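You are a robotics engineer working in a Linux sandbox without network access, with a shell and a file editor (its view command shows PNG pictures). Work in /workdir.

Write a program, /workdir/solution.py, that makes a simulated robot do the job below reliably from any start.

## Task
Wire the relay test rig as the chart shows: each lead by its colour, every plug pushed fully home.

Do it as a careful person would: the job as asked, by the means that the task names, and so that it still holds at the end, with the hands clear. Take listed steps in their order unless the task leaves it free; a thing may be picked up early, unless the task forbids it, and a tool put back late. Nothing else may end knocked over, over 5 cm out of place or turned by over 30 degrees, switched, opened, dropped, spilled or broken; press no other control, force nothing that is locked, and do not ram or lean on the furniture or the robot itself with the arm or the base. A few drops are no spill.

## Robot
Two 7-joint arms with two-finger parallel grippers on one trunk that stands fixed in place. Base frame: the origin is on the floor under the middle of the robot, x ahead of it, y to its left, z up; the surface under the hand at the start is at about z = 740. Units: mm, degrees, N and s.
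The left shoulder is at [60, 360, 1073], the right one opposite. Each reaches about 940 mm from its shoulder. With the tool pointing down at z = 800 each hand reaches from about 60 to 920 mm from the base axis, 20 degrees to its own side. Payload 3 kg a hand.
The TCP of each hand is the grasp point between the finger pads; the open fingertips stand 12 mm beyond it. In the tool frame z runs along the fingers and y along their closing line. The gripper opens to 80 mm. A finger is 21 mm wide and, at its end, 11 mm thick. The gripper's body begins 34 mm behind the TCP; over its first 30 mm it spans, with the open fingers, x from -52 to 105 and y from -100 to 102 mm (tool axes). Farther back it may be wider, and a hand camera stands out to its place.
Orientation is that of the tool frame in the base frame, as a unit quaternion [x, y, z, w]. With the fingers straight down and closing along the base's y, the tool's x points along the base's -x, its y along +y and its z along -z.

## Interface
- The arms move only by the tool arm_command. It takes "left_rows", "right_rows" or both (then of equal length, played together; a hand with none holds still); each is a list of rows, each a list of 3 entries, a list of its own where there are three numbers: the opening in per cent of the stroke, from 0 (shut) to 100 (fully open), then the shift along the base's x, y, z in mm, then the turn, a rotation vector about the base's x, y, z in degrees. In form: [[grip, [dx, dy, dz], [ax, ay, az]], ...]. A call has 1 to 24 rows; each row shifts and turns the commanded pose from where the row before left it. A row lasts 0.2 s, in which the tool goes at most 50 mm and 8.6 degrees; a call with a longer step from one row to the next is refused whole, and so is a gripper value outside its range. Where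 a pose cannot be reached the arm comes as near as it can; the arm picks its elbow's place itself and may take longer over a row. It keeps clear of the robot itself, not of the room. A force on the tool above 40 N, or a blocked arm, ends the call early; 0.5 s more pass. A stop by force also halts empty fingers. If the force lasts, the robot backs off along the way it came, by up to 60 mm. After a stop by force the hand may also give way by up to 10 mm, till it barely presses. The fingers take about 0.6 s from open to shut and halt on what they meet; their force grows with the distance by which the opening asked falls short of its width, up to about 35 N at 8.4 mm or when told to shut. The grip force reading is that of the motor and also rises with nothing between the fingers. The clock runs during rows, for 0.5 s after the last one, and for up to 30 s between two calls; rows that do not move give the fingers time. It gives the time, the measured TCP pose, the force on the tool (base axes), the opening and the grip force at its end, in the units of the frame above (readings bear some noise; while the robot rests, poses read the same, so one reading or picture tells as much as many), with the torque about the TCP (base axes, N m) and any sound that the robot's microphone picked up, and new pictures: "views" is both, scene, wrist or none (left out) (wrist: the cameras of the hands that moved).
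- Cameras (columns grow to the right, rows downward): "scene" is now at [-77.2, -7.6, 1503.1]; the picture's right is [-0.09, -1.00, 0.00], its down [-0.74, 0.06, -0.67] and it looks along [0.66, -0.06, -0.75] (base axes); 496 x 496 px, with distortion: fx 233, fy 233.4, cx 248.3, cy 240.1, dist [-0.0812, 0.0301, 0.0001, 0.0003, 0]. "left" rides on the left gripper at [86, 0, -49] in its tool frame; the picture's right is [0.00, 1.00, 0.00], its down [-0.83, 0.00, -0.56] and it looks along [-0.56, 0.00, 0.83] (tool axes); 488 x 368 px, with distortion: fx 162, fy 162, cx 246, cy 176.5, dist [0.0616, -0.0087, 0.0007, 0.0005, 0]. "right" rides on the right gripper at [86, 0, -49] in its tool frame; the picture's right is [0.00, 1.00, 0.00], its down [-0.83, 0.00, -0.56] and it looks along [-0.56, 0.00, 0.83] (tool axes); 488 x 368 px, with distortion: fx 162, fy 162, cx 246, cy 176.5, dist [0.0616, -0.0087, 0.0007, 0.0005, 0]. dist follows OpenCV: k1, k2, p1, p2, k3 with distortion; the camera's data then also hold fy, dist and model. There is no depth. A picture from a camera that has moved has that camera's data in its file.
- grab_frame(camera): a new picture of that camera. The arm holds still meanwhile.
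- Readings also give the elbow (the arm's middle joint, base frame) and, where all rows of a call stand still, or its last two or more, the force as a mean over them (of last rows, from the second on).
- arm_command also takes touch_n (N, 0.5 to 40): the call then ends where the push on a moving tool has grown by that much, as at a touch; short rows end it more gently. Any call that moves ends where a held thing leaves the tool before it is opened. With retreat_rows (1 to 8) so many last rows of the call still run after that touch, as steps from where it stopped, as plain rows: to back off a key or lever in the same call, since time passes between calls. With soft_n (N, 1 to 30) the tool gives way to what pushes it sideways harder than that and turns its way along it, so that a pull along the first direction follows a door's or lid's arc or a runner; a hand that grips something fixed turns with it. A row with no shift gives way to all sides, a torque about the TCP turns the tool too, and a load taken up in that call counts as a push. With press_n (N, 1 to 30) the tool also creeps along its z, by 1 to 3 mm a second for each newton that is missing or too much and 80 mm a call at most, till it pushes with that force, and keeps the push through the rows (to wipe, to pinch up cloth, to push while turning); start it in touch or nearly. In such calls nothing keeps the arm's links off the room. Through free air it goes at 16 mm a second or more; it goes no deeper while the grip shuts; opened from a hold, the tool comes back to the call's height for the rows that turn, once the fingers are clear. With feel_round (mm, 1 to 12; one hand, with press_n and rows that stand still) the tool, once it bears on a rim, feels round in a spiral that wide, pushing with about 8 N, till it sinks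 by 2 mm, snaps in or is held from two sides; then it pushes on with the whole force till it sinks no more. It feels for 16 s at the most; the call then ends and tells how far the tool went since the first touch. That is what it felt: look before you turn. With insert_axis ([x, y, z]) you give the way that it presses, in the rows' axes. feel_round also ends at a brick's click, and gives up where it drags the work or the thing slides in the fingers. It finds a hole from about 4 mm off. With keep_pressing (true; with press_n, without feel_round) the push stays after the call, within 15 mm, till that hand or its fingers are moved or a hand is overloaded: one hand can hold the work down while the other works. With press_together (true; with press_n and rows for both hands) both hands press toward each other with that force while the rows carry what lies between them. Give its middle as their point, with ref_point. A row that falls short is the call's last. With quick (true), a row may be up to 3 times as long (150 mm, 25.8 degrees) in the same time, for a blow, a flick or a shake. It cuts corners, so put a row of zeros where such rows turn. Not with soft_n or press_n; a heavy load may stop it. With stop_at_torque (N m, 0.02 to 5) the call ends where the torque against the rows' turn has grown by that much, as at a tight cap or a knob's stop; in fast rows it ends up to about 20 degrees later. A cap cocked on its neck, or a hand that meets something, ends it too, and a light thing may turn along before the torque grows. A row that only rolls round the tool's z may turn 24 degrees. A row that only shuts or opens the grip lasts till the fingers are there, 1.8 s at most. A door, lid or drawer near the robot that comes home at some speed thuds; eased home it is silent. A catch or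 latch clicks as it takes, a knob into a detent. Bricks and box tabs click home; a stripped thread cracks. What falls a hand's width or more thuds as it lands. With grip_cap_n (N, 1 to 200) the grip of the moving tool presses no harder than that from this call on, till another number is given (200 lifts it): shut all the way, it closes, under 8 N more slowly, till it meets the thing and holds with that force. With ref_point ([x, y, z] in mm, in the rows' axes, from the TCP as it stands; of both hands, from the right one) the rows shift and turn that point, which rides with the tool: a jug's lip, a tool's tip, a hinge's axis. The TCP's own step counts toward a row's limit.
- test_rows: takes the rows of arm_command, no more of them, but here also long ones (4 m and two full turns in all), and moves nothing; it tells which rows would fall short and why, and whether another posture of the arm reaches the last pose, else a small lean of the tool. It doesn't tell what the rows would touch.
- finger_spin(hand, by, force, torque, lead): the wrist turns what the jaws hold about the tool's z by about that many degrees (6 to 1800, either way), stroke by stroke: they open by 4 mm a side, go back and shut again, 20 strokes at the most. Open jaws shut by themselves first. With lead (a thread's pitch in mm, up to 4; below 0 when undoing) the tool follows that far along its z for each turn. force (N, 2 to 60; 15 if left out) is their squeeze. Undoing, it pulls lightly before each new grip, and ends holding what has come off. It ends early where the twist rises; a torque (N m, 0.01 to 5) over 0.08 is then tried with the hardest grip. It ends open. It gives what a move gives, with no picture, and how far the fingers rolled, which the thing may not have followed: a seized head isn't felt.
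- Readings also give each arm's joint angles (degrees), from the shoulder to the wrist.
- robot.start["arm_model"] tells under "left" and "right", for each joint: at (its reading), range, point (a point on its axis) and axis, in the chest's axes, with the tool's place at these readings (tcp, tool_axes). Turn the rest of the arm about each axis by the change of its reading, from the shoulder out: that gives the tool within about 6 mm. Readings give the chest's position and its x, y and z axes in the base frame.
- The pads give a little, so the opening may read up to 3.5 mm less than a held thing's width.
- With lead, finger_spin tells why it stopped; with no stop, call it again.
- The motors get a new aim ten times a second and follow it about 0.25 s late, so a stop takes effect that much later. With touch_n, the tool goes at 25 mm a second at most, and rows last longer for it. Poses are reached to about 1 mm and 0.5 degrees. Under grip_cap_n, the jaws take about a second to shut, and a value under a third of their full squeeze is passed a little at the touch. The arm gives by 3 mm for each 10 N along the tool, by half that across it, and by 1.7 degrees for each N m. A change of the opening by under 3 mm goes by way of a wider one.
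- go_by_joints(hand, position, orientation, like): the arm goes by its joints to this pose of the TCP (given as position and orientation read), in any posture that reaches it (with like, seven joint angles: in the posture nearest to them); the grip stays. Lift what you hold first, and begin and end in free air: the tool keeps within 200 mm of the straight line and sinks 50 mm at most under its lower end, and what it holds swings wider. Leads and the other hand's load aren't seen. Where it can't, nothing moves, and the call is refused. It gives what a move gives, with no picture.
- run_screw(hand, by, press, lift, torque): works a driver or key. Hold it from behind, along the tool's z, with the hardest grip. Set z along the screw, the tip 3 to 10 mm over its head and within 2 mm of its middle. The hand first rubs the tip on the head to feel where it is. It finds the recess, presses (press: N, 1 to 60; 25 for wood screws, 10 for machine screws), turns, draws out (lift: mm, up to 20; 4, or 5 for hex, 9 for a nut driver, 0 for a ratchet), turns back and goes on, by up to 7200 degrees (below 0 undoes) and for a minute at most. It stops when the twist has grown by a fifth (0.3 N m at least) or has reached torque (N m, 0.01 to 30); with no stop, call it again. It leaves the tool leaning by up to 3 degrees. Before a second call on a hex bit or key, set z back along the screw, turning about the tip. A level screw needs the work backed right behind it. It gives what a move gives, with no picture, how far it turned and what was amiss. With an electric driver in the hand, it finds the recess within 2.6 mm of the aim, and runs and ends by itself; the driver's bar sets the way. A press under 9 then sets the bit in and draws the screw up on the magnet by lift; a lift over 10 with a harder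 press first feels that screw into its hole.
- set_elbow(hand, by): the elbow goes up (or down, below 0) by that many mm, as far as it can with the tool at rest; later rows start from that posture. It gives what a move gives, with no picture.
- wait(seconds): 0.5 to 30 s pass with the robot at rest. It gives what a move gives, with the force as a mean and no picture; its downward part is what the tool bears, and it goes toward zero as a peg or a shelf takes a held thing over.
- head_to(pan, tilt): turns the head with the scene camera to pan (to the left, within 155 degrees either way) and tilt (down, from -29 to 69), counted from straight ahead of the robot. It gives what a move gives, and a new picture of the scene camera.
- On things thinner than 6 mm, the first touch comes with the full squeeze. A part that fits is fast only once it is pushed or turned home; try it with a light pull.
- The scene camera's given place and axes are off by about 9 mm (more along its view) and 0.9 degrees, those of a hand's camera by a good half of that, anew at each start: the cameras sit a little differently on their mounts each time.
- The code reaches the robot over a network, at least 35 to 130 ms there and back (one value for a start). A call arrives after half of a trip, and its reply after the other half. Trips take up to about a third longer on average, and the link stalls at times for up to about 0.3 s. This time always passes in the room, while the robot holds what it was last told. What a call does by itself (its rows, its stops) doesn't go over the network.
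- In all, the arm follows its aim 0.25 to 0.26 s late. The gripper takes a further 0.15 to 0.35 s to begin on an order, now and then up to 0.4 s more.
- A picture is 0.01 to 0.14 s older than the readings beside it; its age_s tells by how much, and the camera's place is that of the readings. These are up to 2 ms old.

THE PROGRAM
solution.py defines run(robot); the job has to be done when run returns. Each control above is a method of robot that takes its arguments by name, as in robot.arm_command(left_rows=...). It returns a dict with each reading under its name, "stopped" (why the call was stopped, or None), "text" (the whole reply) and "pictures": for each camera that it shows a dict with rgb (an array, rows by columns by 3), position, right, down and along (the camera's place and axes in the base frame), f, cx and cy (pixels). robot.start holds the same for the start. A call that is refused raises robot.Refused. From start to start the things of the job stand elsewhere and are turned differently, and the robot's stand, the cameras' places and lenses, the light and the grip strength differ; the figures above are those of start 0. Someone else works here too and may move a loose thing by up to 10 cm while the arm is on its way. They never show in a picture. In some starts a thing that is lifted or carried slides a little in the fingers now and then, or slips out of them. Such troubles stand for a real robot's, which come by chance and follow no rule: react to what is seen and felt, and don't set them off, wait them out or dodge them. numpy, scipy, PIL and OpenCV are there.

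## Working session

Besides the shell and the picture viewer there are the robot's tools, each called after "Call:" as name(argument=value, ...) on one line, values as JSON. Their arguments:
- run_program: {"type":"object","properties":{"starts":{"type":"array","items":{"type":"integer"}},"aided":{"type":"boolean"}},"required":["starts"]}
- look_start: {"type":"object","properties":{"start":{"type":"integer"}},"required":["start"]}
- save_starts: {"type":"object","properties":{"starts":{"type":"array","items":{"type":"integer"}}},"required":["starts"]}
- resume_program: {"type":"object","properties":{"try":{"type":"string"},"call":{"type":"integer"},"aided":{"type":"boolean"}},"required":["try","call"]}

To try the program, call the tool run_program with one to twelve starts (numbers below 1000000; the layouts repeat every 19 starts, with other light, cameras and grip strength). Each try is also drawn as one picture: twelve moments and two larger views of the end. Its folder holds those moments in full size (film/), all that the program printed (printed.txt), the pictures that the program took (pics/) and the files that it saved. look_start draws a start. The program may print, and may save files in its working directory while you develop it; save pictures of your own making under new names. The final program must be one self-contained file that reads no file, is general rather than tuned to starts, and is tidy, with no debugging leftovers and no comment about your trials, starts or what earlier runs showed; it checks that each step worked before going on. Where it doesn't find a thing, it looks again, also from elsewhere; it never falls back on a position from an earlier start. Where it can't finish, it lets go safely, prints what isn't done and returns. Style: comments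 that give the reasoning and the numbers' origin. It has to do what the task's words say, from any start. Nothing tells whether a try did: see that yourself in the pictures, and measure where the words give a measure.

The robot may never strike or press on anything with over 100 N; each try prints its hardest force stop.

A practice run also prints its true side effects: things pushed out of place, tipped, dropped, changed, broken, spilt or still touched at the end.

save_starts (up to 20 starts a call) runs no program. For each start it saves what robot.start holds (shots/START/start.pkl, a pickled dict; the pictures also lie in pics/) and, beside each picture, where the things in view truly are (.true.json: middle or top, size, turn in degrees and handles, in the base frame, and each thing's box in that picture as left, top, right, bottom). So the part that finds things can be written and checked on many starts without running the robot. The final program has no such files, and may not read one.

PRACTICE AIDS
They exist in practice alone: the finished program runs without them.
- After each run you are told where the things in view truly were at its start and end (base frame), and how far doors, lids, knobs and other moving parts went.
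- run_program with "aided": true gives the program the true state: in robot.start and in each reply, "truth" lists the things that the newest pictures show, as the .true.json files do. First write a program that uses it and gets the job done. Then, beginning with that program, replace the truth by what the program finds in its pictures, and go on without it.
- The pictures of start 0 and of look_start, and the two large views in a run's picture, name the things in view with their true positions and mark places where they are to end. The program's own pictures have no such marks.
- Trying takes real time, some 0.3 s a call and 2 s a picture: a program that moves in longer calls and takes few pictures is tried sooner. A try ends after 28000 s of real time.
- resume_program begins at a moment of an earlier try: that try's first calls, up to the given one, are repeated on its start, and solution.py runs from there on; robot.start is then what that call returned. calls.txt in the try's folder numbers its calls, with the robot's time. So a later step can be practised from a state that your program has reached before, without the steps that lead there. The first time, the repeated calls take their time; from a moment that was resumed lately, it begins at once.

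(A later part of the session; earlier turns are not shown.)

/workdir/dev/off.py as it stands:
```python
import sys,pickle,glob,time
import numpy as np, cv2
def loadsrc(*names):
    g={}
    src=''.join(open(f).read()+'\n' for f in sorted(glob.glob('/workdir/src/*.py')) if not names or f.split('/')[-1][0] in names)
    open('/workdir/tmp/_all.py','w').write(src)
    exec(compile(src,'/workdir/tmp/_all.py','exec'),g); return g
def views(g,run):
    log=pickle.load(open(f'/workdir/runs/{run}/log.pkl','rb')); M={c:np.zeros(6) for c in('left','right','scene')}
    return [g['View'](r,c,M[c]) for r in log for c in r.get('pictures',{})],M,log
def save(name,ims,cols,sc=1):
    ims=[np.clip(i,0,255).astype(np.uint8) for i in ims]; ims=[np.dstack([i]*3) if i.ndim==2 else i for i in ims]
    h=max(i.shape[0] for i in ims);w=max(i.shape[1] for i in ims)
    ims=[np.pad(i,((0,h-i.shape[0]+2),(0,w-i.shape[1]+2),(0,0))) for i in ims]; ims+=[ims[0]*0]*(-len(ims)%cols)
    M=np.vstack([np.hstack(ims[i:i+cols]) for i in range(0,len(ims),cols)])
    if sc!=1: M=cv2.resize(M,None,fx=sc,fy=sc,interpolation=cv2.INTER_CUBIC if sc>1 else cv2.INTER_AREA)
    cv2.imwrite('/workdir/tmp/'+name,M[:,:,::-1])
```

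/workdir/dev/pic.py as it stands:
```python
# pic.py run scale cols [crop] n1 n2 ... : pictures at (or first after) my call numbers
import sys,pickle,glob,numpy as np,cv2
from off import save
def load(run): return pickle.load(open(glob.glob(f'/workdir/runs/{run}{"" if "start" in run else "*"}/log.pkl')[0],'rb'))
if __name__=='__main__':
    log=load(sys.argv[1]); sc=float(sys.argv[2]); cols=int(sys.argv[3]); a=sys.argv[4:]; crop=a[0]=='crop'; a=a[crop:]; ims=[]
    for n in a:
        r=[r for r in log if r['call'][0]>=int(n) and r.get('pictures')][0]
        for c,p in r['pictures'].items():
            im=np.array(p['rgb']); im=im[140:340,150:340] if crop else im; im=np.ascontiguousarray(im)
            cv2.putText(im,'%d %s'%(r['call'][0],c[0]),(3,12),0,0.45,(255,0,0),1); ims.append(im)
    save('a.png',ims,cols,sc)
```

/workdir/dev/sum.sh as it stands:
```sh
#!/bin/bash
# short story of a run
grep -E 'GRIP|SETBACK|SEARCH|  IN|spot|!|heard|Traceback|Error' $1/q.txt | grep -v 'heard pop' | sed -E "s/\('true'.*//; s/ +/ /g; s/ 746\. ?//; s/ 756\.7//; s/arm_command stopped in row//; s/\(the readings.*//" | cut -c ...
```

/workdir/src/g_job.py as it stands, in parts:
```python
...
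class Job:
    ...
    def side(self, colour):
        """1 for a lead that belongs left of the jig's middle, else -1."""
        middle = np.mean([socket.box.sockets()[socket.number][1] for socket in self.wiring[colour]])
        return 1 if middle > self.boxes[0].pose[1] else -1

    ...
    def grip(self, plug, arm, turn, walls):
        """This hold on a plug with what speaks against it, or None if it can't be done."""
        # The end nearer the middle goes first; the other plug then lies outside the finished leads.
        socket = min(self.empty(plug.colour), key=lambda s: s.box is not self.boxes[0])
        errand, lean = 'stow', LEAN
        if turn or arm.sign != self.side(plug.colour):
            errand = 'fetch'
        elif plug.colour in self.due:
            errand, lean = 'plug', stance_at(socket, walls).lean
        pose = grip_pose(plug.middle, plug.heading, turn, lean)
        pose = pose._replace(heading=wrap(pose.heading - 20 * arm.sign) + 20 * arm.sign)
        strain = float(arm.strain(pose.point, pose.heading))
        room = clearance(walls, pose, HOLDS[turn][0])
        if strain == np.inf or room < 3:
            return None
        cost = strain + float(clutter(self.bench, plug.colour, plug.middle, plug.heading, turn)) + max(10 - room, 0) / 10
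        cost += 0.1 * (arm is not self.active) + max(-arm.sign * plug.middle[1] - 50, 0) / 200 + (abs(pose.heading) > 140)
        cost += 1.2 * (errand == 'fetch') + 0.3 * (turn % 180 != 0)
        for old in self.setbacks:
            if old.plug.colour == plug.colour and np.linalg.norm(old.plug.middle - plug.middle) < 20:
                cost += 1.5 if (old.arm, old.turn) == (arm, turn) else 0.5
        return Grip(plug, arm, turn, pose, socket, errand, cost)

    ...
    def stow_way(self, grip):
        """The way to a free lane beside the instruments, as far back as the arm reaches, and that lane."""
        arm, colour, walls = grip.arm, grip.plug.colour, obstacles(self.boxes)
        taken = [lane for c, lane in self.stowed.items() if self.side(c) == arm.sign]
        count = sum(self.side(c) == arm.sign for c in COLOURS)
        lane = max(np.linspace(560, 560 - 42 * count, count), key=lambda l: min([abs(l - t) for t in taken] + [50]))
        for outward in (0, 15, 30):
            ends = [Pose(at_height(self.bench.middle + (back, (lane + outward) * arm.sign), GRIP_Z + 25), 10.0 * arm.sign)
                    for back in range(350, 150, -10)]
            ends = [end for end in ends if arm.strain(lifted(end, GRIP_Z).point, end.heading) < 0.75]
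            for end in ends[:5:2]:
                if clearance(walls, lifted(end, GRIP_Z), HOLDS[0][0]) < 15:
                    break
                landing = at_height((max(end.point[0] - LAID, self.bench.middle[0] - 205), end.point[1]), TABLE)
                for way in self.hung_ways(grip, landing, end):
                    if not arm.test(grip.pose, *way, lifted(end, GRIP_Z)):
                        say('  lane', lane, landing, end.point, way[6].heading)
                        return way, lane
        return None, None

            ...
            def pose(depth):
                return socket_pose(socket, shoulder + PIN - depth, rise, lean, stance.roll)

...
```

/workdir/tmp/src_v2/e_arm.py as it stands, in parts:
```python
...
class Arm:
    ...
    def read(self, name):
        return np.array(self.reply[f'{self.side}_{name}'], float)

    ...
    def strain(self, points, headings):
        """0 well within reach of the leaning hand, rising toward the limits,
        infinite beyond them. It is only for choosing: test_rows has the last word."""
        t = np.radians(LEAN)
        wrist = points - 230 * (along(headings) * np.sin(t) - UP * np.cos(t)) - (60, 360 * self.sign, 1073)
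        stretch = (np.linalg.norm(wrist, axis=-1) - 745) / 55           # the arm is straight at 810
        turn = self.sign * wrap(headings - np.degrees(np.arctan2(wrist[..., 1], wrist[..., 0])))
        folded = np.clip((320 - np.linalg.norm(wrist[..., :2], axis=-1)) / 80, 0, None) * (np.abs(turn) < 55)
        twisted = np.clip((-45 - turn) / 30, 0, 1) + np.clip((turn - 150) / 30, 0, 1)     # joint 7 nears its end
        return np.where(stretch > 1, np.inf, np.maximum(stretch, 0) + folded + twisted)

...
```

```bash
cd /workdir/dev && grep -n '!' ../runs/020_start*/q.txt | cut -c1-190 | head -40; python3 - <<'E'
from pic import load
import numpy as np
np.set_printoptions(precision=0,suppress=True,linewidth=200)
for run,a,b,s in (('020_start7',316,325,'right'),):
    for r in load(run):
        if a<=r['call'][0]<=b: print(r['call'][:2],np.array(r[s+'_position']),np.array(r[s+'_joint angles']),np.array(r[s+'_elbow']),(r['stopped'] or '')[:100])
import glob
E=[]
for run in ('020_start0','020_start2','020_start6','020_start7','020_start14','020_start18'):
    for r in load(run):
        for s in ('left','right'):
            if r[s+'_position'][2]<800: E.append((r[s+'_elbow'][2],run[9:],r['call'][0],s,np.array(r[s+'_position']),np.array(r[s+'_joint angles']),np.array(r[s+'_elbow'])))
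E.sort(key=lambda e:e[0]); print(np.percentile([e[0] for e in E],[0,5,25,50,75,95,100]))
last=None
for e in E[:150]:
    if (e[1],e[2]//15)!=last: print(*e[1:])
    last=(e[1],e[2]//15)
E
```

```text
../runs/020_start14/q.txt:103:[305]     ! arm_command  ['left hand out of reach, approached as far as the arm can: row 4 (row 4: joint 5, 6 at its end (1 is at the shoulder); short by 6.0 mm
../runs/020_start18/q.txt:192:[592]     ! arm_command stopped in row 6 (left hand): the arm was blocked (arm near the robot's body); the commanded pose is now the m []
../runs/020_start18/q.txt:204:[624]     ! arm_command stopped in row 4 (left hand): the arm was blocked (arm near the robot's body); the commanded pose is now the m []
../runs/020_start18/q.txt:206:[628]     ! arm_command stopped in row 4 (left hand): the arm was blocked (arm near the robot's body); the commanded pose is now the m []
../runs/020_start18/q.txt:255:[788]     ! arm_command stopped in row 5 (left hand): the arm was blocked (forearm on something outside); the commanded pose is now th []
../runs/020_start7/q.txt:96:[323]     ! arm_command stopped in row 5 (right hand): the arm was blocked (forearm on something outside); the commanded pose is now t []
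(316, 'arm_command') [ 429. -168.  890.] [ -80.   63.   70.  152. -137.   10. -131.] [ 189. -634. 1194.] 
(318, 'arm_command') [ 440. -151.  792.] [ -72.   80.   57.  143. -152.   17. -130.] [ 227. -641. 1086.] 
(319, 'arm_command') [ 440. -151.  792.] [ -72.   80.   57.  143. -152.   17. -130.] [ 224. -641. 1085.] 
(321, 'arm_command') [ 440. -151.  770.] [ -71.   82.   55.  140. -155.   17. -130.] [ 223. -640. 1068.] 
(322, 'arm_command') [ 441. -152.  771.] [ -71.   82.   55.  140. -155.   17. -130.] [ 229. -639. 1068.] 
(323, 'arm_command') [ 441. -152.  764.] [ -71.   83.   54.  140. -156.   17. -130.] [ 227. -641. 1064.] stopped in row 5 (right hand): the arm was blocked (forearm on something outside); the commanded pos
(324, 'arm_command') [ 441. -152.  890.] [ -76.   64.   71.  149. -137.   12. -128.] [ 207. -628. 1186.] 
(325, 'arm_command') [ 441. -152.  890.] [ -76.   64.   71.  149. -137.   12. -128.] [ 209. -629. 1185.] 
[ 975. 1088. 1142. 1207. 1245. 1320. 1364.]
14 116 left [ 548. -376.  757.] [  45.  100.   58.   24. -102.   35. -124.] [225.  98. 975.]
7 323 right [ 441. -152.  764.] [ -71.   83.   54.  140. -156.   17. -130.] [ 227. -641. 1064.]
14 169 right [ 738. -159.  757.] [ -42.   84.   61.   98. -135.   30. -112.] [ 346. -519. 1067.]
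2 185 left [527. 125. 758.] [ -59.   83.   58.  128. -137.   21. -139.] [ 285.  598. 1068.]
7 321 right [ 440. -151.  770.] [ -71.   82.   55.  140. -155.   17. -130.] [ 223. -640. 1068.]
18 788 left [340.  24. 763.] [ -48.   82.   54.  139. -158.   17. -126.] [ 324.  552. 1069.]
6 288 left [438. -94. 771.] [ 22.  85.  69.  69. -82. 122.  -6.] [ 327.  174. 1070.]
14 247 right [662. -48. 756.] [ -34.   82.   59.  101. -133.   22. -120.] [ 364. -478. 1075.]
2 183 left [525. 123. 770.] [ -59.   81.   59.  129. -136.   21. -138.] [ 283.  597. 1076.]
6 141 left [566. 326. 757.] [ -83.   81.   60.  134. -152.   32. -112.] [ 167.  667. 1078.]
14 167 right [ 736. -157.  771.] [ -42.   82.   62.   99. -133.   30. -112.] [ 348. -520. 1078.]
18 787 left [339.  25. 770.] [ -48.   80.   55.  140. -158.   17. -125.] [ 326.  551. 1079.]
6 142 left [566. 326. 757.] [ -83.   81.   60.  134. -152.   32. -112.] [ 166.  667. 1080.]
14 165 right [ 738. -158.  772.] [ -42.   82.   62.   99. -133.   30. -112.] [ 343. -517. 1081.]
6 284 left [438. -90. 792.] [ 20.  83.  70.  72. -82. 124.  -6.] [ 332.  180. 1081.]
6 328 left [ 474. -102.  757.] [ 35.  77.  43.  56. -61. 111. -15.] [ 291.  131. 1081.]
6 283 left [438. -90. 792.] [ 20.  83.  70.  72. -82. 124.  -6.] [ 334.  177. 1082.]
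18 429 right [361. 134. 759.] [ 32.  81.  60.  67. -68. 117.   0.] [ 294. -134. 1083.]
2 184 left [526. 125. 771.] [ -59.   81.   59.  129. -135.   21. -138.] [ 287.  596. 1084.]
7 319 right [ 440. -151.  792.] [ -72.   80.   57.  143. -152.   17. -130.] [ 224. -641. 1085.]
14 51 left [628. 208. 769.] [ -27.   83.   72.   97. -102.  112.  -24.] [ 380.  431. 1086.]
7 318 right [ 440. -151.  792.] [ -72.   80.   57.  143. -152.   17. -130.] [ 227. -641. 1086.]
18 1000 right [312.  46. 757.] [ 12.  82.  70. 101. -79. 119.   8.] [ 354. -220. 1086.]
14 55 left [626. 207. 757.] [ -26.   82.   70.   97. -102.  110.  -24.] [ 379.  428. 1087.]
14 175 right [ 655. -228.  756.] [ -57.   79.   57.  112. -135.   18. -126.] [ 288. -592. 1088.]
18 999 right [311.  47. 771.] [ 11.  83.  72. 101. -79. 121.   9.] [ 355. -222. 1088.]
6 140 left [566. 325. 770.] [ -84.   80.   61.  136. -150.   33. -113.] [ 164.  667. 1088.]
6 292 left [440. -94. 788.] [ 22.  81.  66.  70. -78. 121.  -6.] [ 328.  171. 1088.]
14 174 right [ 655. -228.  757.] [ -58.   80.   58.  113. -135.   18. -126.] [ 291. -593. 1088.]
14 245 right [664. -48. 770.] [ -34.   80.   59.  102. -131.   22. -121.] [ 364. -479. 1088.]
18 763 right [341.  24. 770.] [  6.  83.  73. 103. -80. 121.   8.] [ 369. -244. 1090.]
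14 52 left [626. 208. 770.] [ -27.   83.   72.   98. -102.  112.  -24.] [ 377.  434. 1090.]
6 327 left [ 474. -102.  771.] [ 34.  76.  43.  57. -61. 111. -15.] [ 290.  131. 1090.]
14 54 left [626. 208. 770.] [ -27.   83.   72.   98. -102.  112.  -24.] [ 376.  434. 1090.]
14 171 right [ 738. -160.  787.] [ -43.   80.   62.  100. -131.   30. -113.] [ 344. -522. 1090.]
6 325 left [ 474. -104.  770.] [ 35.  76.  43.  56. -61. 112. -15.] [ 290.  129. 1090.]
14 53 left [626. 209. 772.] [ -28.   82.   73.   98. -102.  112.  -24.] [ 374.  438. 1090.]
18 762 right [342.  25. 770.] [  7.  82.  72. 102. -80. 120.   8.] [ 364. -246. 1092.]
14 162 right [ 737. -159.  792.] [ -43.   80.   63.  101. -132.   32. -112.] [ 342. -526. 1092.]
18 765 right [340.  23. 757.] [  8.  81.  69. 102. -79. 118.   8.] [ 365. -240. 1092.]
14 48 left [628. 208. 789.] [ -28.   82.   74.   98. -102.  114.  -25.] [ 378.  438. 1092.]
18 997 right [312.  47. 790.] [ 10.  82.  74. 102. -78. 123.   9.] [ 357. -227. 1093.]
2 187 left [527. 125. 787.] [ -59.   79.   60.  130. -133.   21. -138.] [ 287.  597. 1093.]
18 428 right [360. 133. 771.] [ 31.  79.  59.  68. -67. 117.   0.] [ 294. -135. 1094.]
18 782 left [339.  25. 790.] [ -49.   78.   57.  142. -155.   16. -125.] [ 322.  551. 1094.]
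18 996 right [312.  46. 791.] [ 10.  82.  74. 102. -78. 123.   9.] [ 356. -225. 1095.]
6 326 left [ 474. -102.  771.] [ 34.  76.  43.  57. -61. 111. -15.] [ 294.  133. 1095.]
2 180 left [525. 124. 791.] [ -60.   79.   61.  131. -133.   21. -138.] [ 281.  599. 1095.]
18 764 right [340.  23. 757.] [  8.  81.  69. 102. -79. 118.   8.] [ 364. -238. 1095.]
14 249 right [661. -49. 786.] [ -35.   78.   60.  104. -129.   23. -121.] [ 359. -484. 1096.]
2 181 left [525. 124. 792.] [ -60.   79.   61.  131. -132.   21. -138.] [ 280.  598. 1096.]
18 431 right [360. 133. 786.] [ 31.  78.  61.  69. -67. 118.   0.] [ 296. -134. 1097.]
14 242 right [665. -48. 791.] [ -35.   78.   60.  104. -128.   23. -122.] [ 363. -482. 1098.]
18 783 left [339.  25. 790.] [ -49.   78.   57.  142. -155.   16. -125.] [ 325.  556. 1099.]
18 759 right [341.  26. 791.] [  6.  81.  74. 103. -78. 122.   8.] [ 368. -248. 1099.]
0 335 right [429. -69. 757.] [ -52.   77.   58.  138. -155.   28. -113.] [ 308. -568. 1099.]
18 690 right [376. -51. 756.] [ -48.   76.   54.  138. -149.   17. -129.] [ 321. -555. 1099.]
6 330 left [ 473. -102.  786.] [ 33.  74.  46.  58. -62. 113. -14.] [ 298.  136. 1102.]
6 322 left [ 474. -104.  790.] [ 34.  74.  44.  57. -61. 113. -16.] [ 291.  132. 1102.]
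18 760 right [342.  26. 792.] [  6.  81.  74. 103. -78. 122.   8.] [ 364. -246. 1103.]
6 323 left [ 474. -104.  791.] [ 34.  74.  44.  57. -61. 113. -16.] [ 295.  133. 1103.]
18 425 right [358. 132. 794.] [ 30.  77.  61.  71. -66. 118.   1.] [ 300. -139. 1103.]
6 143 left [566. 325. 787.] [ -85.   78.   63.  137. -148.   32. -113.] [ 166.  668. 1104.]
14 57 left [626. 207. 787.] [-27.  80.  72.  98. -99. 112. -24.] [ 378.  433. 1105.]
18 424 right [358. 132. 794.] [ 30.  77.  61.  70. -66. 118.   1.] [ 301. -139. 1106.]
2 225 left [569. -26. 756.] [ -17.   78.   66.  114. -132.   79.  -61.] [ 383.  377. 1106.]
18 1002 right [311.  47. 786.] [ 11.  80.  72. 102. -76. 120.   8.] [ 354. -223. 1106.]
2 230 left [513. -76. 758.] [ -10.   78.   66.  115. -131.   82.  -60.] [ 383.  341. 1107.]
0 332 right [428. -68. 770.] [ -52.   76.   59.  139. -153.   28. -113.] [ 308. -566. 1108.]
14 173 right [ 656. -230.  781.] [ -58.   76.   58.  114. -132.   18. -126.] [ 290. -592. 1109.]
0 334 right [428. -69. 770.] [ -53.   76.   59.  140. -153.   28. -113.] [ 308. -568. 1109.]
6 138 left [566. 323. 792.] [ -85.   78.   64.  138. -147.   34. -112.] [ 162.  668. 1110.]
0 199 right [422.  97. 757.] [ 30.  73.  48.  71. -63. 109.  -8.] [ 307. -147. 1111.]
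18 110 left [460. -63. 757.] [ -25.   76.   63.  127. -148.   52.  -84.] [ 382.  423. 1111.]
2 224 left [569. -26. 771.] [ -18.   77.   67.  115. -131.   80.  -62.] [ 384.  384. 1112.]
18 108 left [460. -63. 757.] [ -25.   76.   63.  127. -148.   52.  -84.] [ 379.  427. 1112.]
0 331 right [425. -70. 772.] [ -53.   75.   59.  140. -153.   27. -113.] [ 306. -569. 1113.]
18 109 left [460. -63. 758.] [ -25.   76.   63.  127. -148.   52.  -84.] [ 380.  425. 1113.]
2 222 left [573. -26. 771.] [ -17.   76.   67.  114. -130.   79.  -62.] [ 384.  380. 1113.]
18 685 right [ 407. -123.  756.] [ -59.   74.   53.  140. -149.   14. -131.] [ 279. -597. 1114.]
6 251 right [423.  20. 756.] [ 11.  75.  61.  90. -72. 112.   1.] [ 359. -229. 1114.]
6 146 left [510. 461. 757.] [-100.   74.   54.  134. -147.   14. -128.] [  69.  684. 1114.]
6 490 left [500. 343. 757.] [ -90.   74.   56.  142. -158.   25. -110.] [ 130.  679. 1115.]
18 107 left [459. -64. 770.] [ -26.   76.   64.  128. -147.   53.  -85.] [ 376.  430. 1116.]
18 138 right [ 397. -474.  758.] [-122.   72.   48.  148. -149.   12. -143.] [ -55. -664. 1117.]
6 496 left [501. 237. 757.] [ -71.   73.   53.  134. -147.   11. -129.] [ 226.  636. 1117.]
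2 229 left [514. -75. 782.] [ -12.   76.   69.  117. -129.   83.  -61.] [ 381.  349. 1118.]
2 223 left [569. -25. 771.] [ -18.   76.   66.  115. -130.   80.  -62.] [ 385.  381. 1119.]
6 495 left [501. 238. 757.] [ -71.   73.   53.  134. -147.   11. -129.] [ 227.  639. 1119.]
0 148 left [448. 538. 757.] [-119.   74.   56.  144. -161.   26. -108.] [ -31.  670. 1119.]
18 104 left [459. -63. 769.] [ -25.   75.   64.  128. -147.   52.  -84.] [ 375.  427. 1120.]
0 198 right [422.  97. 771.] [ 29.  72.  49.  72. -62. 110.  -8.] [ 306. -154. 1120.]
6 250 right [423.  20. 770.] [ 10.  73.  61.  91. -70. 112.   1.] [ 356. -234. 1121.]
18 163 right [ 352. -474.  758.] [-131.   71.   44.  153. -147.   10. -154.] [-103. -637. 1122.]
6 176 right [ 465. -534.  757.] [-112.   72.   53.  136. -150.   13. -126.] [  -0. -679. 1122.]
2 251 right [511. -85. 756.] [ -44.   72.   54.  122. -145.   11. -119.] [ 334. -532. 1122.]
18 263 left [449. -38. 757.] [  3.  75.  66. 104. -96. 104. -20.] [ 367.  270. 1123.]
18 105 left [460. -63. 772.] [ -26.   75.   64.  128. -146.   52.  -84.] [ 377.  430. 1123.]
2 220 left [573. -26. 792.] [ -19.   75.   69.  116. -129.   80.  -64.] [ 383.  389. 1123.]
2 227 left [568. -26. 787.] [ -18.   76.   68.  116. -129.   80.  -63.] [ 381.  385. 1124.]
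6 488 left [503. 343. 770.] [ -90.   72.   58.  142. -156.   25. -110.] [ 126.  675. 1124.]
6 196 right [571.  11. 757.] [ -17.   74.   64.  115. -130.   77.  -60.] [ 380. -381. 1125.]
6 360 right [ 579. -112.  756.] [ -44.   73.   60.  129. -157.   54.  -73.] [ 335. -526. 1125.]
18 689 right [374. -51. 781.] [ -49.   73.   57.  141. -146.   17. -129.] [ 318. -551. 1125.]
```

```bash
cd /workdir && python3 - <<'E'
s=open('src/e_arm.py').read()
s=s.replace('''        twisted = np.clip((-45 - turn) / 30, 0, 1) + np.clip((turn - 150) / 30, 0, 1)     # joint 7 nears its end
        return np.where(stretch > 1, np.inf, np.maximum(stretch, 0) + folded + twisted)''','''        # Turned inward, the hand folds under the forearm, which then comes down on the table.
        twisted = np.clip((-25 - turn) / 20, 0, 3) + np.clip((turn - 140) / 30, 0, 2)
        across = np.clip((-self.sign * points[..., 1] - 50) / 200, 0, None)
        return np.where(stretch > 1, np.inf, np.maximum(stretch, 0) + folded + twisted + across)''')
open('src/e_arm.py','w').write(s)
s=open('src/g_job.py').read()
s=s.replace('''        cost += 0.1 * (arm is not self.active) + max(-arm.sign * plug.middle[1] - 50, 0) / 200 + (abs(pose.heading) > 140)
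        cost += 1.2 * (errand == 'fetch') + 0.3 * (turn % 180 != 0)''','''        cost += 0.1 * (arm is not self.active) + 0.5 * (arm.sign != self.side(plug.colour))
        cost += 1.2 * (errand == 'fetch') + 0.3 * (turn % 180 != 0)''')
s=s.replace("GRIP_Z + 25), 10.0 * arm.sign)","GRIP_Z + 25), 15.0 * arm.sign)")
open('src/g_job.py','w').write(s)
E
sed -i "s/grep -E 'GRIP|SETBACK|SEARCH|  IN|spot|/grep -E 'GRIP|SETBACK|SEARCH|  IN|spot|refused|/" dev/sum.sh; dev/build.sh; nproc
```

```text
1433 solution.py
2
```

Call:
run_program(starts=[0,14,7,2,18,16,10,13], aided=true)

```text
start 0: the program ran to its end; ended at 2886 s after 2286 calls; force stops 5, the hardest at 40 N; side effects: blue lead a on the floor; blue lead b on the floor; picture: runs/022_start0/film.png
truly, at the start (base frame, mm): red test lead middle [428.0, 120.0, 744.0]; red banana plug middle [442.0, 355.0, 746.0], turned -1.0 degrees; red banana plug middle [369.0, -106.0, 746.0], turned -29.0 degrees; blue test lead middle [420.0, 104.0, 743.0]; blue banana plug middle [389.0, 334.0, 746.0], turned 8.0 degrees; blue banana plug middle [411.0, -130.0, 746.0], turned 175.0 degrees; green test lead middle [440.0, -40.0, 742.0]; green banana plug middle [456.0, 196.0, 746.0], turned -159.0 degrees; green banana plug middle [423.0, -277.0, 746.0], turned 144.0 degrees; yellow test lead middle [490.0, 22.0, 742.0]; yellow banana plug middle [490.0, 259.0, 746.0], turned -153.0 degrees; yellow banana plug middle [489.0, -215.0, 746.0], turned 130.0 degrees; black test lead middle [522.0, 90.0, 742.0]; black banana plug middle [521.0, 327.0, 746.0], turned -20.0 degrees; black banana plug middle [524.0, -147.0, 746.0], turned 13.0 degrees; bench supply middle [673.0, 270.0, 802.0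], turned -92.0 degrees
truly, at the end (base frame, mm): red test lead middle [462.0, 151.0, 765.0]; red banana plug middle [568.0, 229.0, 792.0], turned -90.0 degrees; red banana plug middle [599.0, 99.0, 792.0], turned -93.0 degrees; green test lead middle [467.0, 229.0, 762.0]; green banana plug middle [601.0, 139.0, 792.0], turned -95.0 degrees; green banana plug middle [571.0, 319.0, 792.0], turned 96.0 degrees; yellow test lead middle [453.0, -113.0, 765.0]; yellow banana plug middle [550.0, -236.0, 792.0], turned -97.0 degrees; yellow banana plug middle [590.0, -21.0, 792.0], turned 86.0 degrees; black test lead middle [448.0, 200.0, 758.0]; black banana plug middle [455.0, 410.0, 746.0], turned 140.0 degrees; black banana plug middle [596.0, 59.0, 792.0], turned -95.0 degrees; bench supply middle [673.0, 271.0, 802.0], turned -92.0 degrees
Not done: black plug not home in supply MINUS; blue plug not home in jig NO; blue plug not home in meter LO

start 14: the program ran to its end; ended at 2581 s after 2974 calls; force stops 0; side effects: none; picture: runs/022_start14/film.png
truly, at the start (base frame, mm): red test lead middle [578.0, -70.0, 743.0]; red banana plug middle [539.0, 159.0, 747.0], turned 117.0 degrees; red banana plug middle [578.0, -306.0, 746.0], turned 13.0 degrees; blue test lead middle [586.0, 155.0, 743.0]; blue banana plug middle [588.0, 390.0, 746.0], turned -151.0 degrees; blue banana plug middle [646.0, -65.0, 747.0], turned -56.0 degrees; green test lead middle [619.0, -9.0, 742.0]; green banana plug middle [628.0, 229.0, 746.0], turned -159.0 degrees; green banana plug middle [609.0, -245.0, 746.0], turned 133.0 degrees; yellow test lead middle [660.0, -9.0, 742.0]; yellow banana plug middle [673.0, 227.0, 746.0], turned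 -154.0 degrees; yellow banana plug middle [647.0, -246.0, 746.0], turned 104.0 degrees; black test lead middle [729.0, 69.0, 742.0]; black banana plug middle [723.0, 306.0, 746.0], turned -19.0 degrees; black banana plug middle [737.0, -167.0, 746.0], turned 15.0 degrees; milliohm meter middle [890.0, -221.0, 802.0], turned -90.0 degrees
truly, at the end (base frame, mm): red test lead middle [558.0, 373.0, 742.0]; red banana plug middle [700.0, 522.0, 746.0], turned 81.0 degrees; red banana plug middle [502.0, 148.0, 746.0], turned 142.0 degrees; blue test lead middle [757.0, -401.0, 748.0]; blue banana plug middle [563.0, -390.0, 748.0], turned -137.0 degrees; blue banana plug middle [961.0, -464.0, 747.0], turned -126.0 degrees; green test lead middle [567.0, 164.0, 743.0]; green banana plug middle [688.0, 294.0, 746.0], turned 87.0 degrees; green banana plug middle [652.0, -18.0, 746.0], turned -120.0 degrees; yellow test lead middle [732.0, -494.0, 743.0]; yellow banana plug middle [538.0, -583.0, 746.0], turned -62.0 degrees; yellow banana plug middle [948.0, -545.0, 747.0], turned -23.0 degrees; black test lead middle [624.0, 120.0, 742.0]; black banana plug middle [733.0, 313.0, 746.0], turned -4.0 degrees; black banana plug middle [563.0, -71.0, 746.0], turned -165.0 degrees
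Not done: green plug not home in supply EARTH; green plug not home in jig EARTH; black plug not home in supply MINUS; black plug not home in jig A2; red plug not home in supply PLUS; red plug not home in jig A1; yellow plug not home in jig COM; yellow plug not home in meter HI; blue plug not home in jig NO; blue plug not home in meter LO

start 7: the program ran to its end; ended at 2237 s after 2080 calls; force stops 0; side effects: none; picture: runs/022_start7/film.png
truly, at the start (base frame, mm): red test lead middle [345.0, -87.0, 742.0]; red banana plug middle [347.0, 150.0, 746.0], turned -155.0 degrees; red banana plug middle [344.0, -324.0, 746.0], turned 33.0 degrees; blue test lead middle [405.0, -53.0, 742.0]; blue banana plug middle [432.0, 182.0, 746.0], turned -37.0 degrees; blue banana plug middle [383.0, -289.0, 746.0], turned 36.0 degrees; green test lead middle [453.0, -220.0, 743.0]; green banana plug middle [477.0, 14.0, 749.0], turned -18.0 degrees; green banana plug middle [469.0, -456.0, 746.0], turned 10.0 degrees; yellow test lead middle [499.0, -143.0, 743.0]; yellow banana plug middle [458.0, 89.0, 746.0], turned -168.0 degrees; yellow banana plug middle [561.0, -371.0, 746.0], turned 180.0 degrees; black test lead middle [492.0, -57.0, 742.0]; black banana plug middle [472.0, 179.0, 746.0], turned 14.0 degrees; black banana plug middle [515.0, -293.0, 746.0], turned 12.0 degrees; bench supply middle [688.0, 115.0, 802.0], turned -80.0 degrees
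truly, at the end (base frame, mm): red test lead middle [721.0, 412.0, 743.0]; red banana plug middle [485.0, 411.0, 746.0], turned -16.0 degrees; blue test lead middle [669.0, -695.0, 743.0]; blue banana plug middle [435.0, -726.0, 746.0], turned -55.0 degrees; blue banana plug middle [905.0, -698.0, 747.0], turned -8.0 degrees; green test lead middle [726.0, 395.0, 744.0]; green banana plug middle [503.0, 472.0, 746.0], turned -92.0 degrees; yellow test lead middle [689.0, -615.0, 743.0]; yellow banana plug middle [922.0, -633.0, 747.0], turned -13.0 degrees; yellow banana plug middle [453.0, -630.0, 746.0], turned 70.0 degrees; black test lead middle [363.0, 175.0, 742.0]; black banana plug middle [516.0, 204.0, 746.0], turned 47.0 degrees; black banana plug middle [437.0, 67.0, 746.0], turned -99.0 degrees; milliohm meter middle [693.0, -376.0, 802.0], turned -95.0 degrees; burnt probe block middle [817.0, 620.0, 758.0], turned -78.0 degrees
Not done: green plug not home in supply EARTH; green plug not home in jig EARTH; black plug not home in supply MINUS; black plug not home in jig A2; red plug not home in supply PLUS; red plug not home in jig A1; yellow plug not home in jig COM; yellow plug not home in meter HI; blue plug not home in jig NO; blue plug not home in meter LO

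start 2: the program ran to its end; ended at 1314 s after 964 calls; force stops 0; side effects: none; picture: runs/022_start2/film.png
truly, at the start (base frame, mm): red test lead middle [562.0, -75.0, 746.0]; red banana plug middle [509.0, 157.0, 746.0], turned -171.0 degrees; red banana plug middle [610.0, -306.0, 746.0], turned -170.0 degrees; blue test lead middle [451.0, 84.0, 742.0]; blue banana plug middle [475.0, 319.0, 746.0], turned -18.0 degrees; blue banana plug middle [430.0, -153.0, 746.0], turned 27.0 degrees; green test lead middle [508.0, 61.0, 742.0]; green banana plug middle [542.0, 296.0, 746.0], turned 178.0 degrees; green banana plug middle [474.0, -173.0, 746.0], turned 131.0 degrees; yellow test lead middle [584.0, -64.0, 744.0]; yellow banana plug middle [557.0, 164.0, 746.0], turned 170.0 degrees; yellow banana plug middle [569.0, -299.0, 746.0], turned -175.0 degrees; black test lead middle [597.0, 89.0, 742.0]; black banana plug middle [597.0, 325.0, 746.0], turned -17.0 degrees; black banana plug middle [599.0, -148.0, 746.0], turned 26.0 degrees; milliohm meter middle [774.0, -203.0, 802.0], turned -86.0 degrees
truly, at the end (base frame, mm): red test lead middle [548.0, 168.0, 765.0]; red banana plug middle [638.0, 93.0, 792.0], turned 89.0 degrees; red banana plug middle [696.0, 202.0, 792.0], turned -85.0 degrees; blue test lead middle [531.0, -148.0, 763.0]; blue banana plug middle [671.0, -211.0, 792.0], turned 100.0 degrees; blue banana plug middle [636.0, -67.0, 792.0], turned -92.0 degrees; green test lead middle [546.0, 229.0, 767.0]; green banana plug middle [688.0, 292.0, 792.0], turned 96.0 degrees; green banana plug middle [639.0, 133.0, 792.0], turned -91.0 degrees; yellow test lead middle [544.0, -149.0, 764.0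]; yellow banana plug middle [675.0, -256.0, 792.0], turned 94.0 degrees; yellow banana plug middle [636.0, -27.0, 792.0], turned 109.0 degrees; black test lead middle [546.0, 162.0, 769.0]; black banana plug middle [691.0, 247.0, 792.0], turned -84.0 degrees; black banana plug middle [638.0, 53.0, 792.0], turned 88.0 degrees
The rig is wired as the chart shows.

start 18: the program ran to its end; ended at 2508 s after 1971 calls; force stops 3, the hardest at 40 N; side effects: none; picture: runs/022_start18/film.png
truly, at the start (base frame, mm): red test lead middle [366.0, 44.0, 742.0]; red banana plug middle [364.0, 281.0, 746.0], turned -155.0 degrees; red banana plug middle [367.0, -193.0, 746.0], turned 37.0 degrees; blue test lead middle [466.0, 168.0, 742.0]; blue banana plug middle [470.0, 405.0, 746.0], turned -13.0 degrees; blue banana plug middle [464.0, -69.0, 746.0], turned 15.0 degrees; green test lead middle [417.0, -52.0, 742.0]; green banana plug middle [459.0, 182.0, 746.0], turned -162.0 degrees; green banana plug middle [374.0, -284.0, 746.0], turned 138.0 degrees; yellow test lead middle [518.0, 157.0, 745.0]; yellow banana plug middle [550.0, 391.0, 746.0], turned -28.0 degrees; yellow banana plug middle [459.0, -71.0, 759.0], turned 9.0 degrees; black test lead middle [502.0, 49.0, 742.0]; black banana plug middle [486.0, 286.0, 746.0], turned -26.0 degrees; black banana plug middle [519.0, -187.0, 746.0], turned 25.0 degrees; bench supply middle [673.0, 256.0, 802.0], turned -93.0 degrees
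truly, at the end (base frame, mm): red test lead middle [707.0, 573.0, 743.0]; red banana plug middle [942.0, 588.0, 747.0], turned 13.0 degrees; red banana plug middle [471.0, 585.0, 746.0], turned 46.0 degrees; blue test lead middle [443.0, -124.0, 763.0]; blue banana plug middle [547.0, -81.0, 792.0], turned 90.0 degrees; blue banana plug middle [578.0, -207.0, 792.0], turned -116.0 degrees; green test lead middle [432.0, 258.0, 754.0]; green banana plug middle [500.0, 456.0, 746.0], turned 137.0 degrees; green banana plug middle [548.0, 119.0, 792.0], turned -91.0 degrees; yellow test lead middle [711.0, -533.0, 745.0]; yellow banana plug middle [479.0, -572.0, 746.0], turned 107.0 degrees; yellow banana plug middle [946.0, -541.0, 747.0], turned 73.0 degrees; black test lead middle [443.0, 165.0, 765.0]; black banana plug middle [547.0, 39.0, 792.0], turned -91.0 degrees; black banana plug middle [570.0, 262.0, 792.0], turned 87.0 degrees; bench supply middle [673.0, 256.0, 802.0], turned -93.0 degrees
Not done: green plug not home in supply EARTH; red plug not home in supply PLUS; red plug not home in jig A1; yellow plug not home in jig COM; yellow plug not home in meter HI

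start 16: the program ran to its end; ended at 3018 s after 2585 calls; force stops 2, the hardest at 40 N; side effects: red lead a on the floor; red lead b on the floor; picture: runs/022_start16/film.png
truly, at the start (base frame, mm): red test lead middle [285.0, -118.0, 742.0]; red banana plug middle [296.0, 119.0, 746.0], turned -157.0 degrees; red banana plug middle [274.0, -355.0, 746.0], turned 31.0 degrees; blue test lead middle [328.0, 35.0, 742.0]; blue banana plug middle [321.0, 272.0, 746.0], turned -11.0 degrees; blue banana plug middle [336.0, -202.0, 746.0], turned 35.0 degrees; green test lead middle [402.0, -95.0, 742.0]; green banana plug middle [392.0, 142.0, 746.0], turned -146.0 degrees; green banana plug middle [411.0, -331.0, 746.0], turned 145.0 degrees; yellow test lead middle [434.0, 32.0, 742.0]; yellow banana plug middle [428.0, 268.0, 746.0], turned -152.0 degrees; yellow banana plug middle [440.0, -205.0, 746.0], turned 131.0 degrees; black test lead middle [462.0, -91.0, 742.0]; black banana plug middle [474.0, 145.0, 746.0], turned -23.0 degrees; black banana plug middle [453.0, -328.0, 746.0], turned 11.0 degrees; milliohm meter middle [625.0, -266.0, 802.0], turned -95.0 degrees
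truly, at the end (base frame, mm): blue test lead middle [669.0, -585.0, 743.0]; blue banana plug middle [436.0, -625.0, 746.0], turned 4.0 degrees; blue banana plug middle [903.0, -592.0, 747.0], turned -14.0 degrees; green test lead middle [666.0, 453.0, 743.0]; green banana plug middle [430.0, 450.0, 746.0], turned -6.0 degrees; yellow test lead middle [689.0, -532.0, 745.0]; yellow banana plug middle [901.0, -506.0, 747.0], turned 75.0 degrees; yellow banana plug middle [470.0, -602.0, 746.0], turned 105.0 degrees; black test lead middle [296.0, -83.0, 742.0]; black banana plug middle [375.0, 50.0, 746.0], turned 60.0 degrees; black banana plug middle [404.0, -272.0, 746.0], turned 39.0 degrees; milliohm meter middle [625.0, -266.0, 802.0], turned -95.0 degrees; burnt probe block middle [767.0, 720.0, 758.0], turned -78.0 degrees; bench supply middle [642.0, 220.0, 802.0], turned -82.0 degrees
Not done: green plug not home in supply EARTH; green plug not home in jig EARTH; black plug not home in supply MINUS; black plug not home in jig A2; red plug not home in supply PLUS; red plug not home in jig A1; yellow plug not home in jig COM; yellow plug not home in meter HI; blue plug not home in jig NO; blue plug not home in meter LO

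start 10: the program ran to its end; ended at 1917 s after 1375 calls; force stops 6, the hardest at 46 N; side effects: none; picture: runs/022_start10/film.png
truly, at the start (base frame, mm): red test lead middle [325.0, 125.0, 742.0]; red banana plug middle [323.0, 362.0, 746.0], turned -154.0 degrees; red banana plug middle [328.0, -112.0, 746.0], turned 34.0 degrees; blue test lead middle [388.0, 14.0, 742.0]; blue banana plug middle [379.0, 251.0, 746.0], turned -11.0 degrees; blue banana plug middle [400.0, -223.0, 746.0], turned 35.0 degrees; green test lead middle [479.0, -62.0, 743.0]; green banana plug middle [430.0, 169.0, 746.0], turned -169.0 degrees; green banana plug middle [549.0, -286.0, 746.0], turned -147.0 degrees; yellow test lead middle [517.0, -13.0, 742.0]; yellow banana plug middle [562.0, 219.0, 746.0], turned 72.0 degrees; yellow banana plug middle [486.0, -248.0, 746.0], turned 29.0 degrees; black test lead middle [549.0, 122.0, 742.0]; black banana plug middle [559.0, 358.0, 746.0], turned -30.0 degrees; black banana plug middle [527.0, -113.0, 746.0], turned -16.0 degrees; milliohm meter middle [665.0, -166.0, 802.0], turned -96.0 degrees
truly, at the end (base frame, mm): red test lead middle [469.0, 191.0, 765.0]; red banana plug middle [586.0, 269.0, 792.0], turned 93.0 degrees; red banana plug middle [602.0, 139.0, 792.0], turned -102.0 degrees; blue test lead middle [461.0, -79.0, 762.0]; blue banana plug middle [602.0, -21.0, 792.0], turned -91.0 degrees; blue banana plug middle [563.0, -155.0, 792.0], turned 85.0 degrees; green test lead middle [472.0, 262.0, 764.0]; green banana plug middle [601.0, 179.0, 792.0], turned 95.0 degrees; green banana plug middle [583.0, 359.0, 792.0], turned 95.0 degrees; yellow test lead middle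 [463.0, -84.0, 766.0]; yellow banana plug middle [558.0, -199.0, 792.0], turned -96.0 degrees; yellow banana plug middle [602.0, 19.0, 792.0], turned 91.0 degrees; black test lead middle [482.0, 207.0, 760.0]; black banana plug middle [586.0, 314.0, 792.0], turned 95.0 degrees; black banana plug middle [602.0, 99.0, 792.0], turned -91.0 degrees; bench supply middle [689.0, 319.0, 802.0], turned -88.0 degrees
The rig is wired as the chart shows.

start 13: the program ran to its end; ended at 1118 s after 818 calls; force stops 0; side effects: none; picture: runs/022_start13/film.png
truly, at the start (base frame, mm): red test lead middle [496.0, 14.0, 742.0]; red banana plug middle [484.0, 251.0, 746.0], turned -152.0 degrees; red banana plug middle [508.0, -223.0, 746.0], turned 36.0 degrees; blue test lead middle [589.0, 123.0, 742.0]; blue banana plug middle [639.0, 355.0, 746.0], turned -18.0 degrees; blue banana plug middle [541.0, -109.0, 746.0], turned 10.0 degrees; green test lead middle [596.0, -78.0, 742.0]; green banana plug middle [610.0, 159.0, 746.0], turned -14.0 degrees; green banana plug middle [580.0, -314.0, 746.0], turned 136.0 degrees; yellow test lead middle [621.0, 0.0, 742.0]; yellow banana plug middle [616.0, 237.0, 746.0], turned -144.0 degrees; yellow banana plug middle [627.0, -237.0, 746.0], turned 111.0 degrees; black test lead middle [683.0, 29.0, 742.0]; black banana plug middle [668.0, 265.0, 746.0], turned -17.0 degrees; black banana plug middle [702.0, -207.0, 746.0], turned 17.0 degrees; bench supply middle [810.0, 212.0, 802.0], turned -85.0 degrees
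truly, at the end (base frame, mm): red test lead middle [597.0, 84.0, 764.0]; red banana plug middle [730.0, 33.0, 792.0], turned -83.0 degrees; red banana plug middle [711.0, 157.0, 792.0], turned -6.0 degrees; blue test lead middle [614.0, -188.0, 761.0]; blue banana plug middle [725.0, -272.0, 792.0], turned -91.0 degrees; green test lead middle [596.0, 143.0, 764.0]; green banana plug middle [726.0, 73.0, 792.0], turned 114.0 degrees; green banana plug middle [703.0, 247.0, 792.0], turned 69.0 degrees; yellow test lead middle [617.0, -203.0, 765.0]; yellow banana plug middle [724.0, -317.0, 792.0], turned -91.0 degrees; black test lead middle [683.0, 29.0, 742.0]; black banana plug middle [668.0, 265.0, 746.0], turned -17.0 degrees; black banana plug middle [702.0, -207.0, 746.0], turned 18.0 degrees
Not done: black plug not home in supply MINUS; black plug not home in jig A2
```

```bash
cd /workdir; dev/sum.sh runs/022_start2 100; dev/sum.sh runs/022_start13 100
```

```text
[43] 36 GRIP stow blue [ 431.2 -144.6] -95 right 0 jig 5
[87] 67 GRIP stow red [511.2 148.] 99 left 0 jig 1
[133] 126 GRIP stow yellow [ 568.4 -290.] -86 right 0 jig 4
[179] 184 GRIP fetch black [597.2 317.1] 90 left 70 jig 2 | spot [531.1 313.5] 90.0 cost 0.6
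[211] 272 GRIP stow black [532.4 311.3] 84 left 0 jig 2
[254] 326 GRIP fetch green [915.9 481.7] -156 left -110 jig 0 | SETBACK
[281] 360 GRIP fetch green [915.8 481.5] -157 left -110 jig 0 | SETBACK
[308] 392 GRIP fetch green [915.7 481.5] -156 left -110 jig 0 | SETBACK
[334] 425 GRIP fetch green [915.6 481.7] -156 left -110 jig 0 | SETBACK
[361] 459 GRIP fetch green [915.9 482.] -156 left -110 jig 0 | SETBACK
[387] 493 GRIP fetch green [915.8 481.5] -157 left -110 jig 0 | SETBACK
[414] 239 GRIP plug yellow [ 946.8 -452.9] -13 right 0 jig 4 | IN True 
[465] 604 GRIP plug yellow [ 493. -361.8] -73 right 0 meter 2 | IN True 
[493] 538 GRIP fetch green [915.8 481.4] -156 left -110 jig 0 | SETBACK
[522] 664 GRIP plug blue [ 936.1 -539.2] -11 right 0 jig 5 | IN True 
[570] 763 GRIP plug blue [ 480.2 -409.1] -75 right 0 meter 1 | IN True 
[598] 702 GRIP fetch green [915.9 481.5] -156 left -110 jig 0 | SETBACK
[626] 844 GRIP plug red [928.3 592.] 12 left 0 jig 1 | IN True 
[673] 917 GRIP plug red [524.8 444.] 73 left 0 supply 2 | IN True 
[701] 962 GRIP stow green [495. 248.9] 74 left 0 jig 0 | SETBACK
[722] 986 GRIP stow green [473. 249.4] 90 left 0 jig 0
[757] 1031 GRIP plug black [947.2 527.2] 11 left 0 jig 2 | SETBACK
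[782] 1058 GRIP plug black [488.7 518.8] 170 left 0 jig 2 | IN True 
[821] 1117 GRIP plug black [495.2 388.3] 84 left 0 supply 1 | IN True 
[851] 1175 GRIP plug green [928.1 585.9] 17 left 0 jig 0 | !  5 (left hand): the arm was blocked; the commanded pose is now the measured one [] | IN True 
[891] 1233 GRIP plug green [469.7 451.5] 39 left 0 supply 0 | IN True 

[43] 63 GRIP stow red [483.2 242.] 93 left 0 jig 1
[86] 34 GRIP stow yellow [ 625. -229.] -89 right 0 jig 4
[132] 180 GRIP stow blue [ 541.4 -100.5] -102 right 0 jig 5
[172] 125 GRIP stow green [608.4 150.7] 87 left 0 jig 0
[218] 240 GRIP plug blue [ 941.6 -510.6] -18 right 0 jig 5 | SETBACK
[251] 299 GRIP plug green [951.5 467.3] 14 left 0 jig 0 | IN True 
[299] 405 GRIP plug green [465.7 388.9] 109 left 0 supply 0 | IN True 
[326] 339 GRIP plug blue [ 511.1 -540.9] -146 right 0 jig 5 | IN True 
[366] 518 GRIP plug blue [ 533.4 -388.4] -44 right 0 meter 1 | IN True 
[393] 559 GRIP plug yellow [ 930.6 -598.1] -20 right 0 jig 4 | IN True 
[441] 635 GRIP plug yellow [ 552.2 -434.1] -80 right 0 meter 2 | IN True 
[470] 452 GRIP plug red [941.6 531.1] 14 left 0 jig 1 | !  5 (left hand): the arm was blocked; the commanded pose is now the measured one [] | IN True 
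[521] 757 GRIP plug red [534.6 341.9] 77 left 0 supply 2 | IN True 
[550] SEARCH []
[588] SEARCH []
[630] SEARCH []
[666] SEARCH []
[704] SEARCH []
[746] SEARCH []
```

```bash
cd /workdir && sed 's/array//g; s/  */ /g' runs/022_start2/q.txt | awk -F'[][]' '$2>=245 && $2<=282' | cut -c1-260;  sed 's/array//g; s/  */ /g' runs/022_start13/q.txt | awk -F'[][]' '$2>=205 && $2<=251' | cut -c1-260; cd dev; python3 pic.py 022_start2 1 3 236 243 261 
```

```text
[254] hidden {}
[254] ranked [('gre', 482, 'l', -110, 'f', 4.7, 17.1), ('yel', -453, 'r', 0, 'p', 0.1, 24.9), ('blu', -538, 'r', 0, 'p', 0.1, 25.7), ('yel', -409, 'r', 0, 'p', 1.3, 26.1), ('yel', -409, 'r', -110, 'f', 1.6, 26.4), ('yel', -409, 'r', -70, 'f', 1.6, 26.4), ('yel
[254] 326 GRIP fetch green [915.9 481.7 746. ] -156 left -110 jig 0
[255] ? row 1 (row 1: joint 2, 7 at its end (1 is at the shoulder); short by 69.0 mm and 7.0 degrees; another posture of the arm r
[261] sighted [(([914.2, 480.9, 746. ]), -157, 1.19)] 4.49
[262] ? row 2 (row 2: the arm is stretched; short by 56.0 mm and 0.0 degrees; no clear posture reaches the last pose from here)
[262] SETBACK
[265] ? row 2, 3 (row 2: joint 7 at its end (1 is at the shoulder); short by 88.0 mm and 31.0 degrees; another posture of the arm 
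[266] ? row 1 (row 1: joint 7 at its end (1 is at the shoulder); short by 89.0 mm and 31.0 degrees; another posture of the arm rea
[281] hidden {}
[281] ranked [('gre', 481, 'l', -110, 'f', 6.1, 18.5), ('yel', -453, 'r', 0, 'p', 0.1, 24.9), ('blu', -538, 'r', 0, 'p', 0.1, 25.7), ('yel', -409, 'r', 0, 'p', 1.4, 26.1), ('yel', -409, 'r', -110, 'f', 1.6, 26.4), ('yel', -409, 'r', -70, 'f', 1.6, 26.4), ('yel
[281] 360 GRIP fetch green [915.8 481.5 746. ] -157 left -110 jig 0
[282] ? row 1 (row 1: joint 2, 7 at its end (1 is at the shoulder); short by 70.0 mm and 7.0 degrees; another posture of the arm r
[218] hidden {}
[218] ranked [('blu', -511, 'r', 0, 'p', 0.1, 24.9), ('gre', 467, 'l', 0, 'p', 0.0, 25.0), ('red', 531, 'l', 0, 'p', 0.0, 25.6), ('blu', -538, 'r', 0, 'p', 0.9, 25.7), ('yel', -598, 'r', 0, 'p', 0.4, 26.0), ('gre', 481, 'l', 0, 'p', 1.3, 26.2), ('yel', -581, '
[218] 240 GRIP plug blue [ 941.6 -510.6 746. ] -18 right 0 jig 5
[227] sighted [(([ 942.5, -510.8, 746. ]), -17, 1.24)] 0.02
[230] sighted [(([ 942. , -510.8, 746. ]), -17, 1.23)] 0.11
[230] landing [ 535. -464.3 740. ] [-195. 330.] 0.13928679
[233] down [ 1.3 -1.8 9.5] [-0.3 0. 0.1]
[233] SETBACK
[251] hidden {}
[251] ranked [('gre', 467, 'l', 0, 'p', 0.1, 25.1), ('red', 531, 'l', 0, 'p', 0.1, 25.7), ('blu', -540, 'r', 0, 'p', 1.0, 25.8), ('yel', -598, 'r', 0, 'p', 0.3, 25.9), ('blu', -540, 'r', -70, 'f', 2.1, 26.9), ('gre', 479, 'l', 70, 'f', 1.9, 26.9), ('gre', 479,
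[251] 299 GRIP plug green [951.5 467.3 746. ] 14 left 0 jig 0
```

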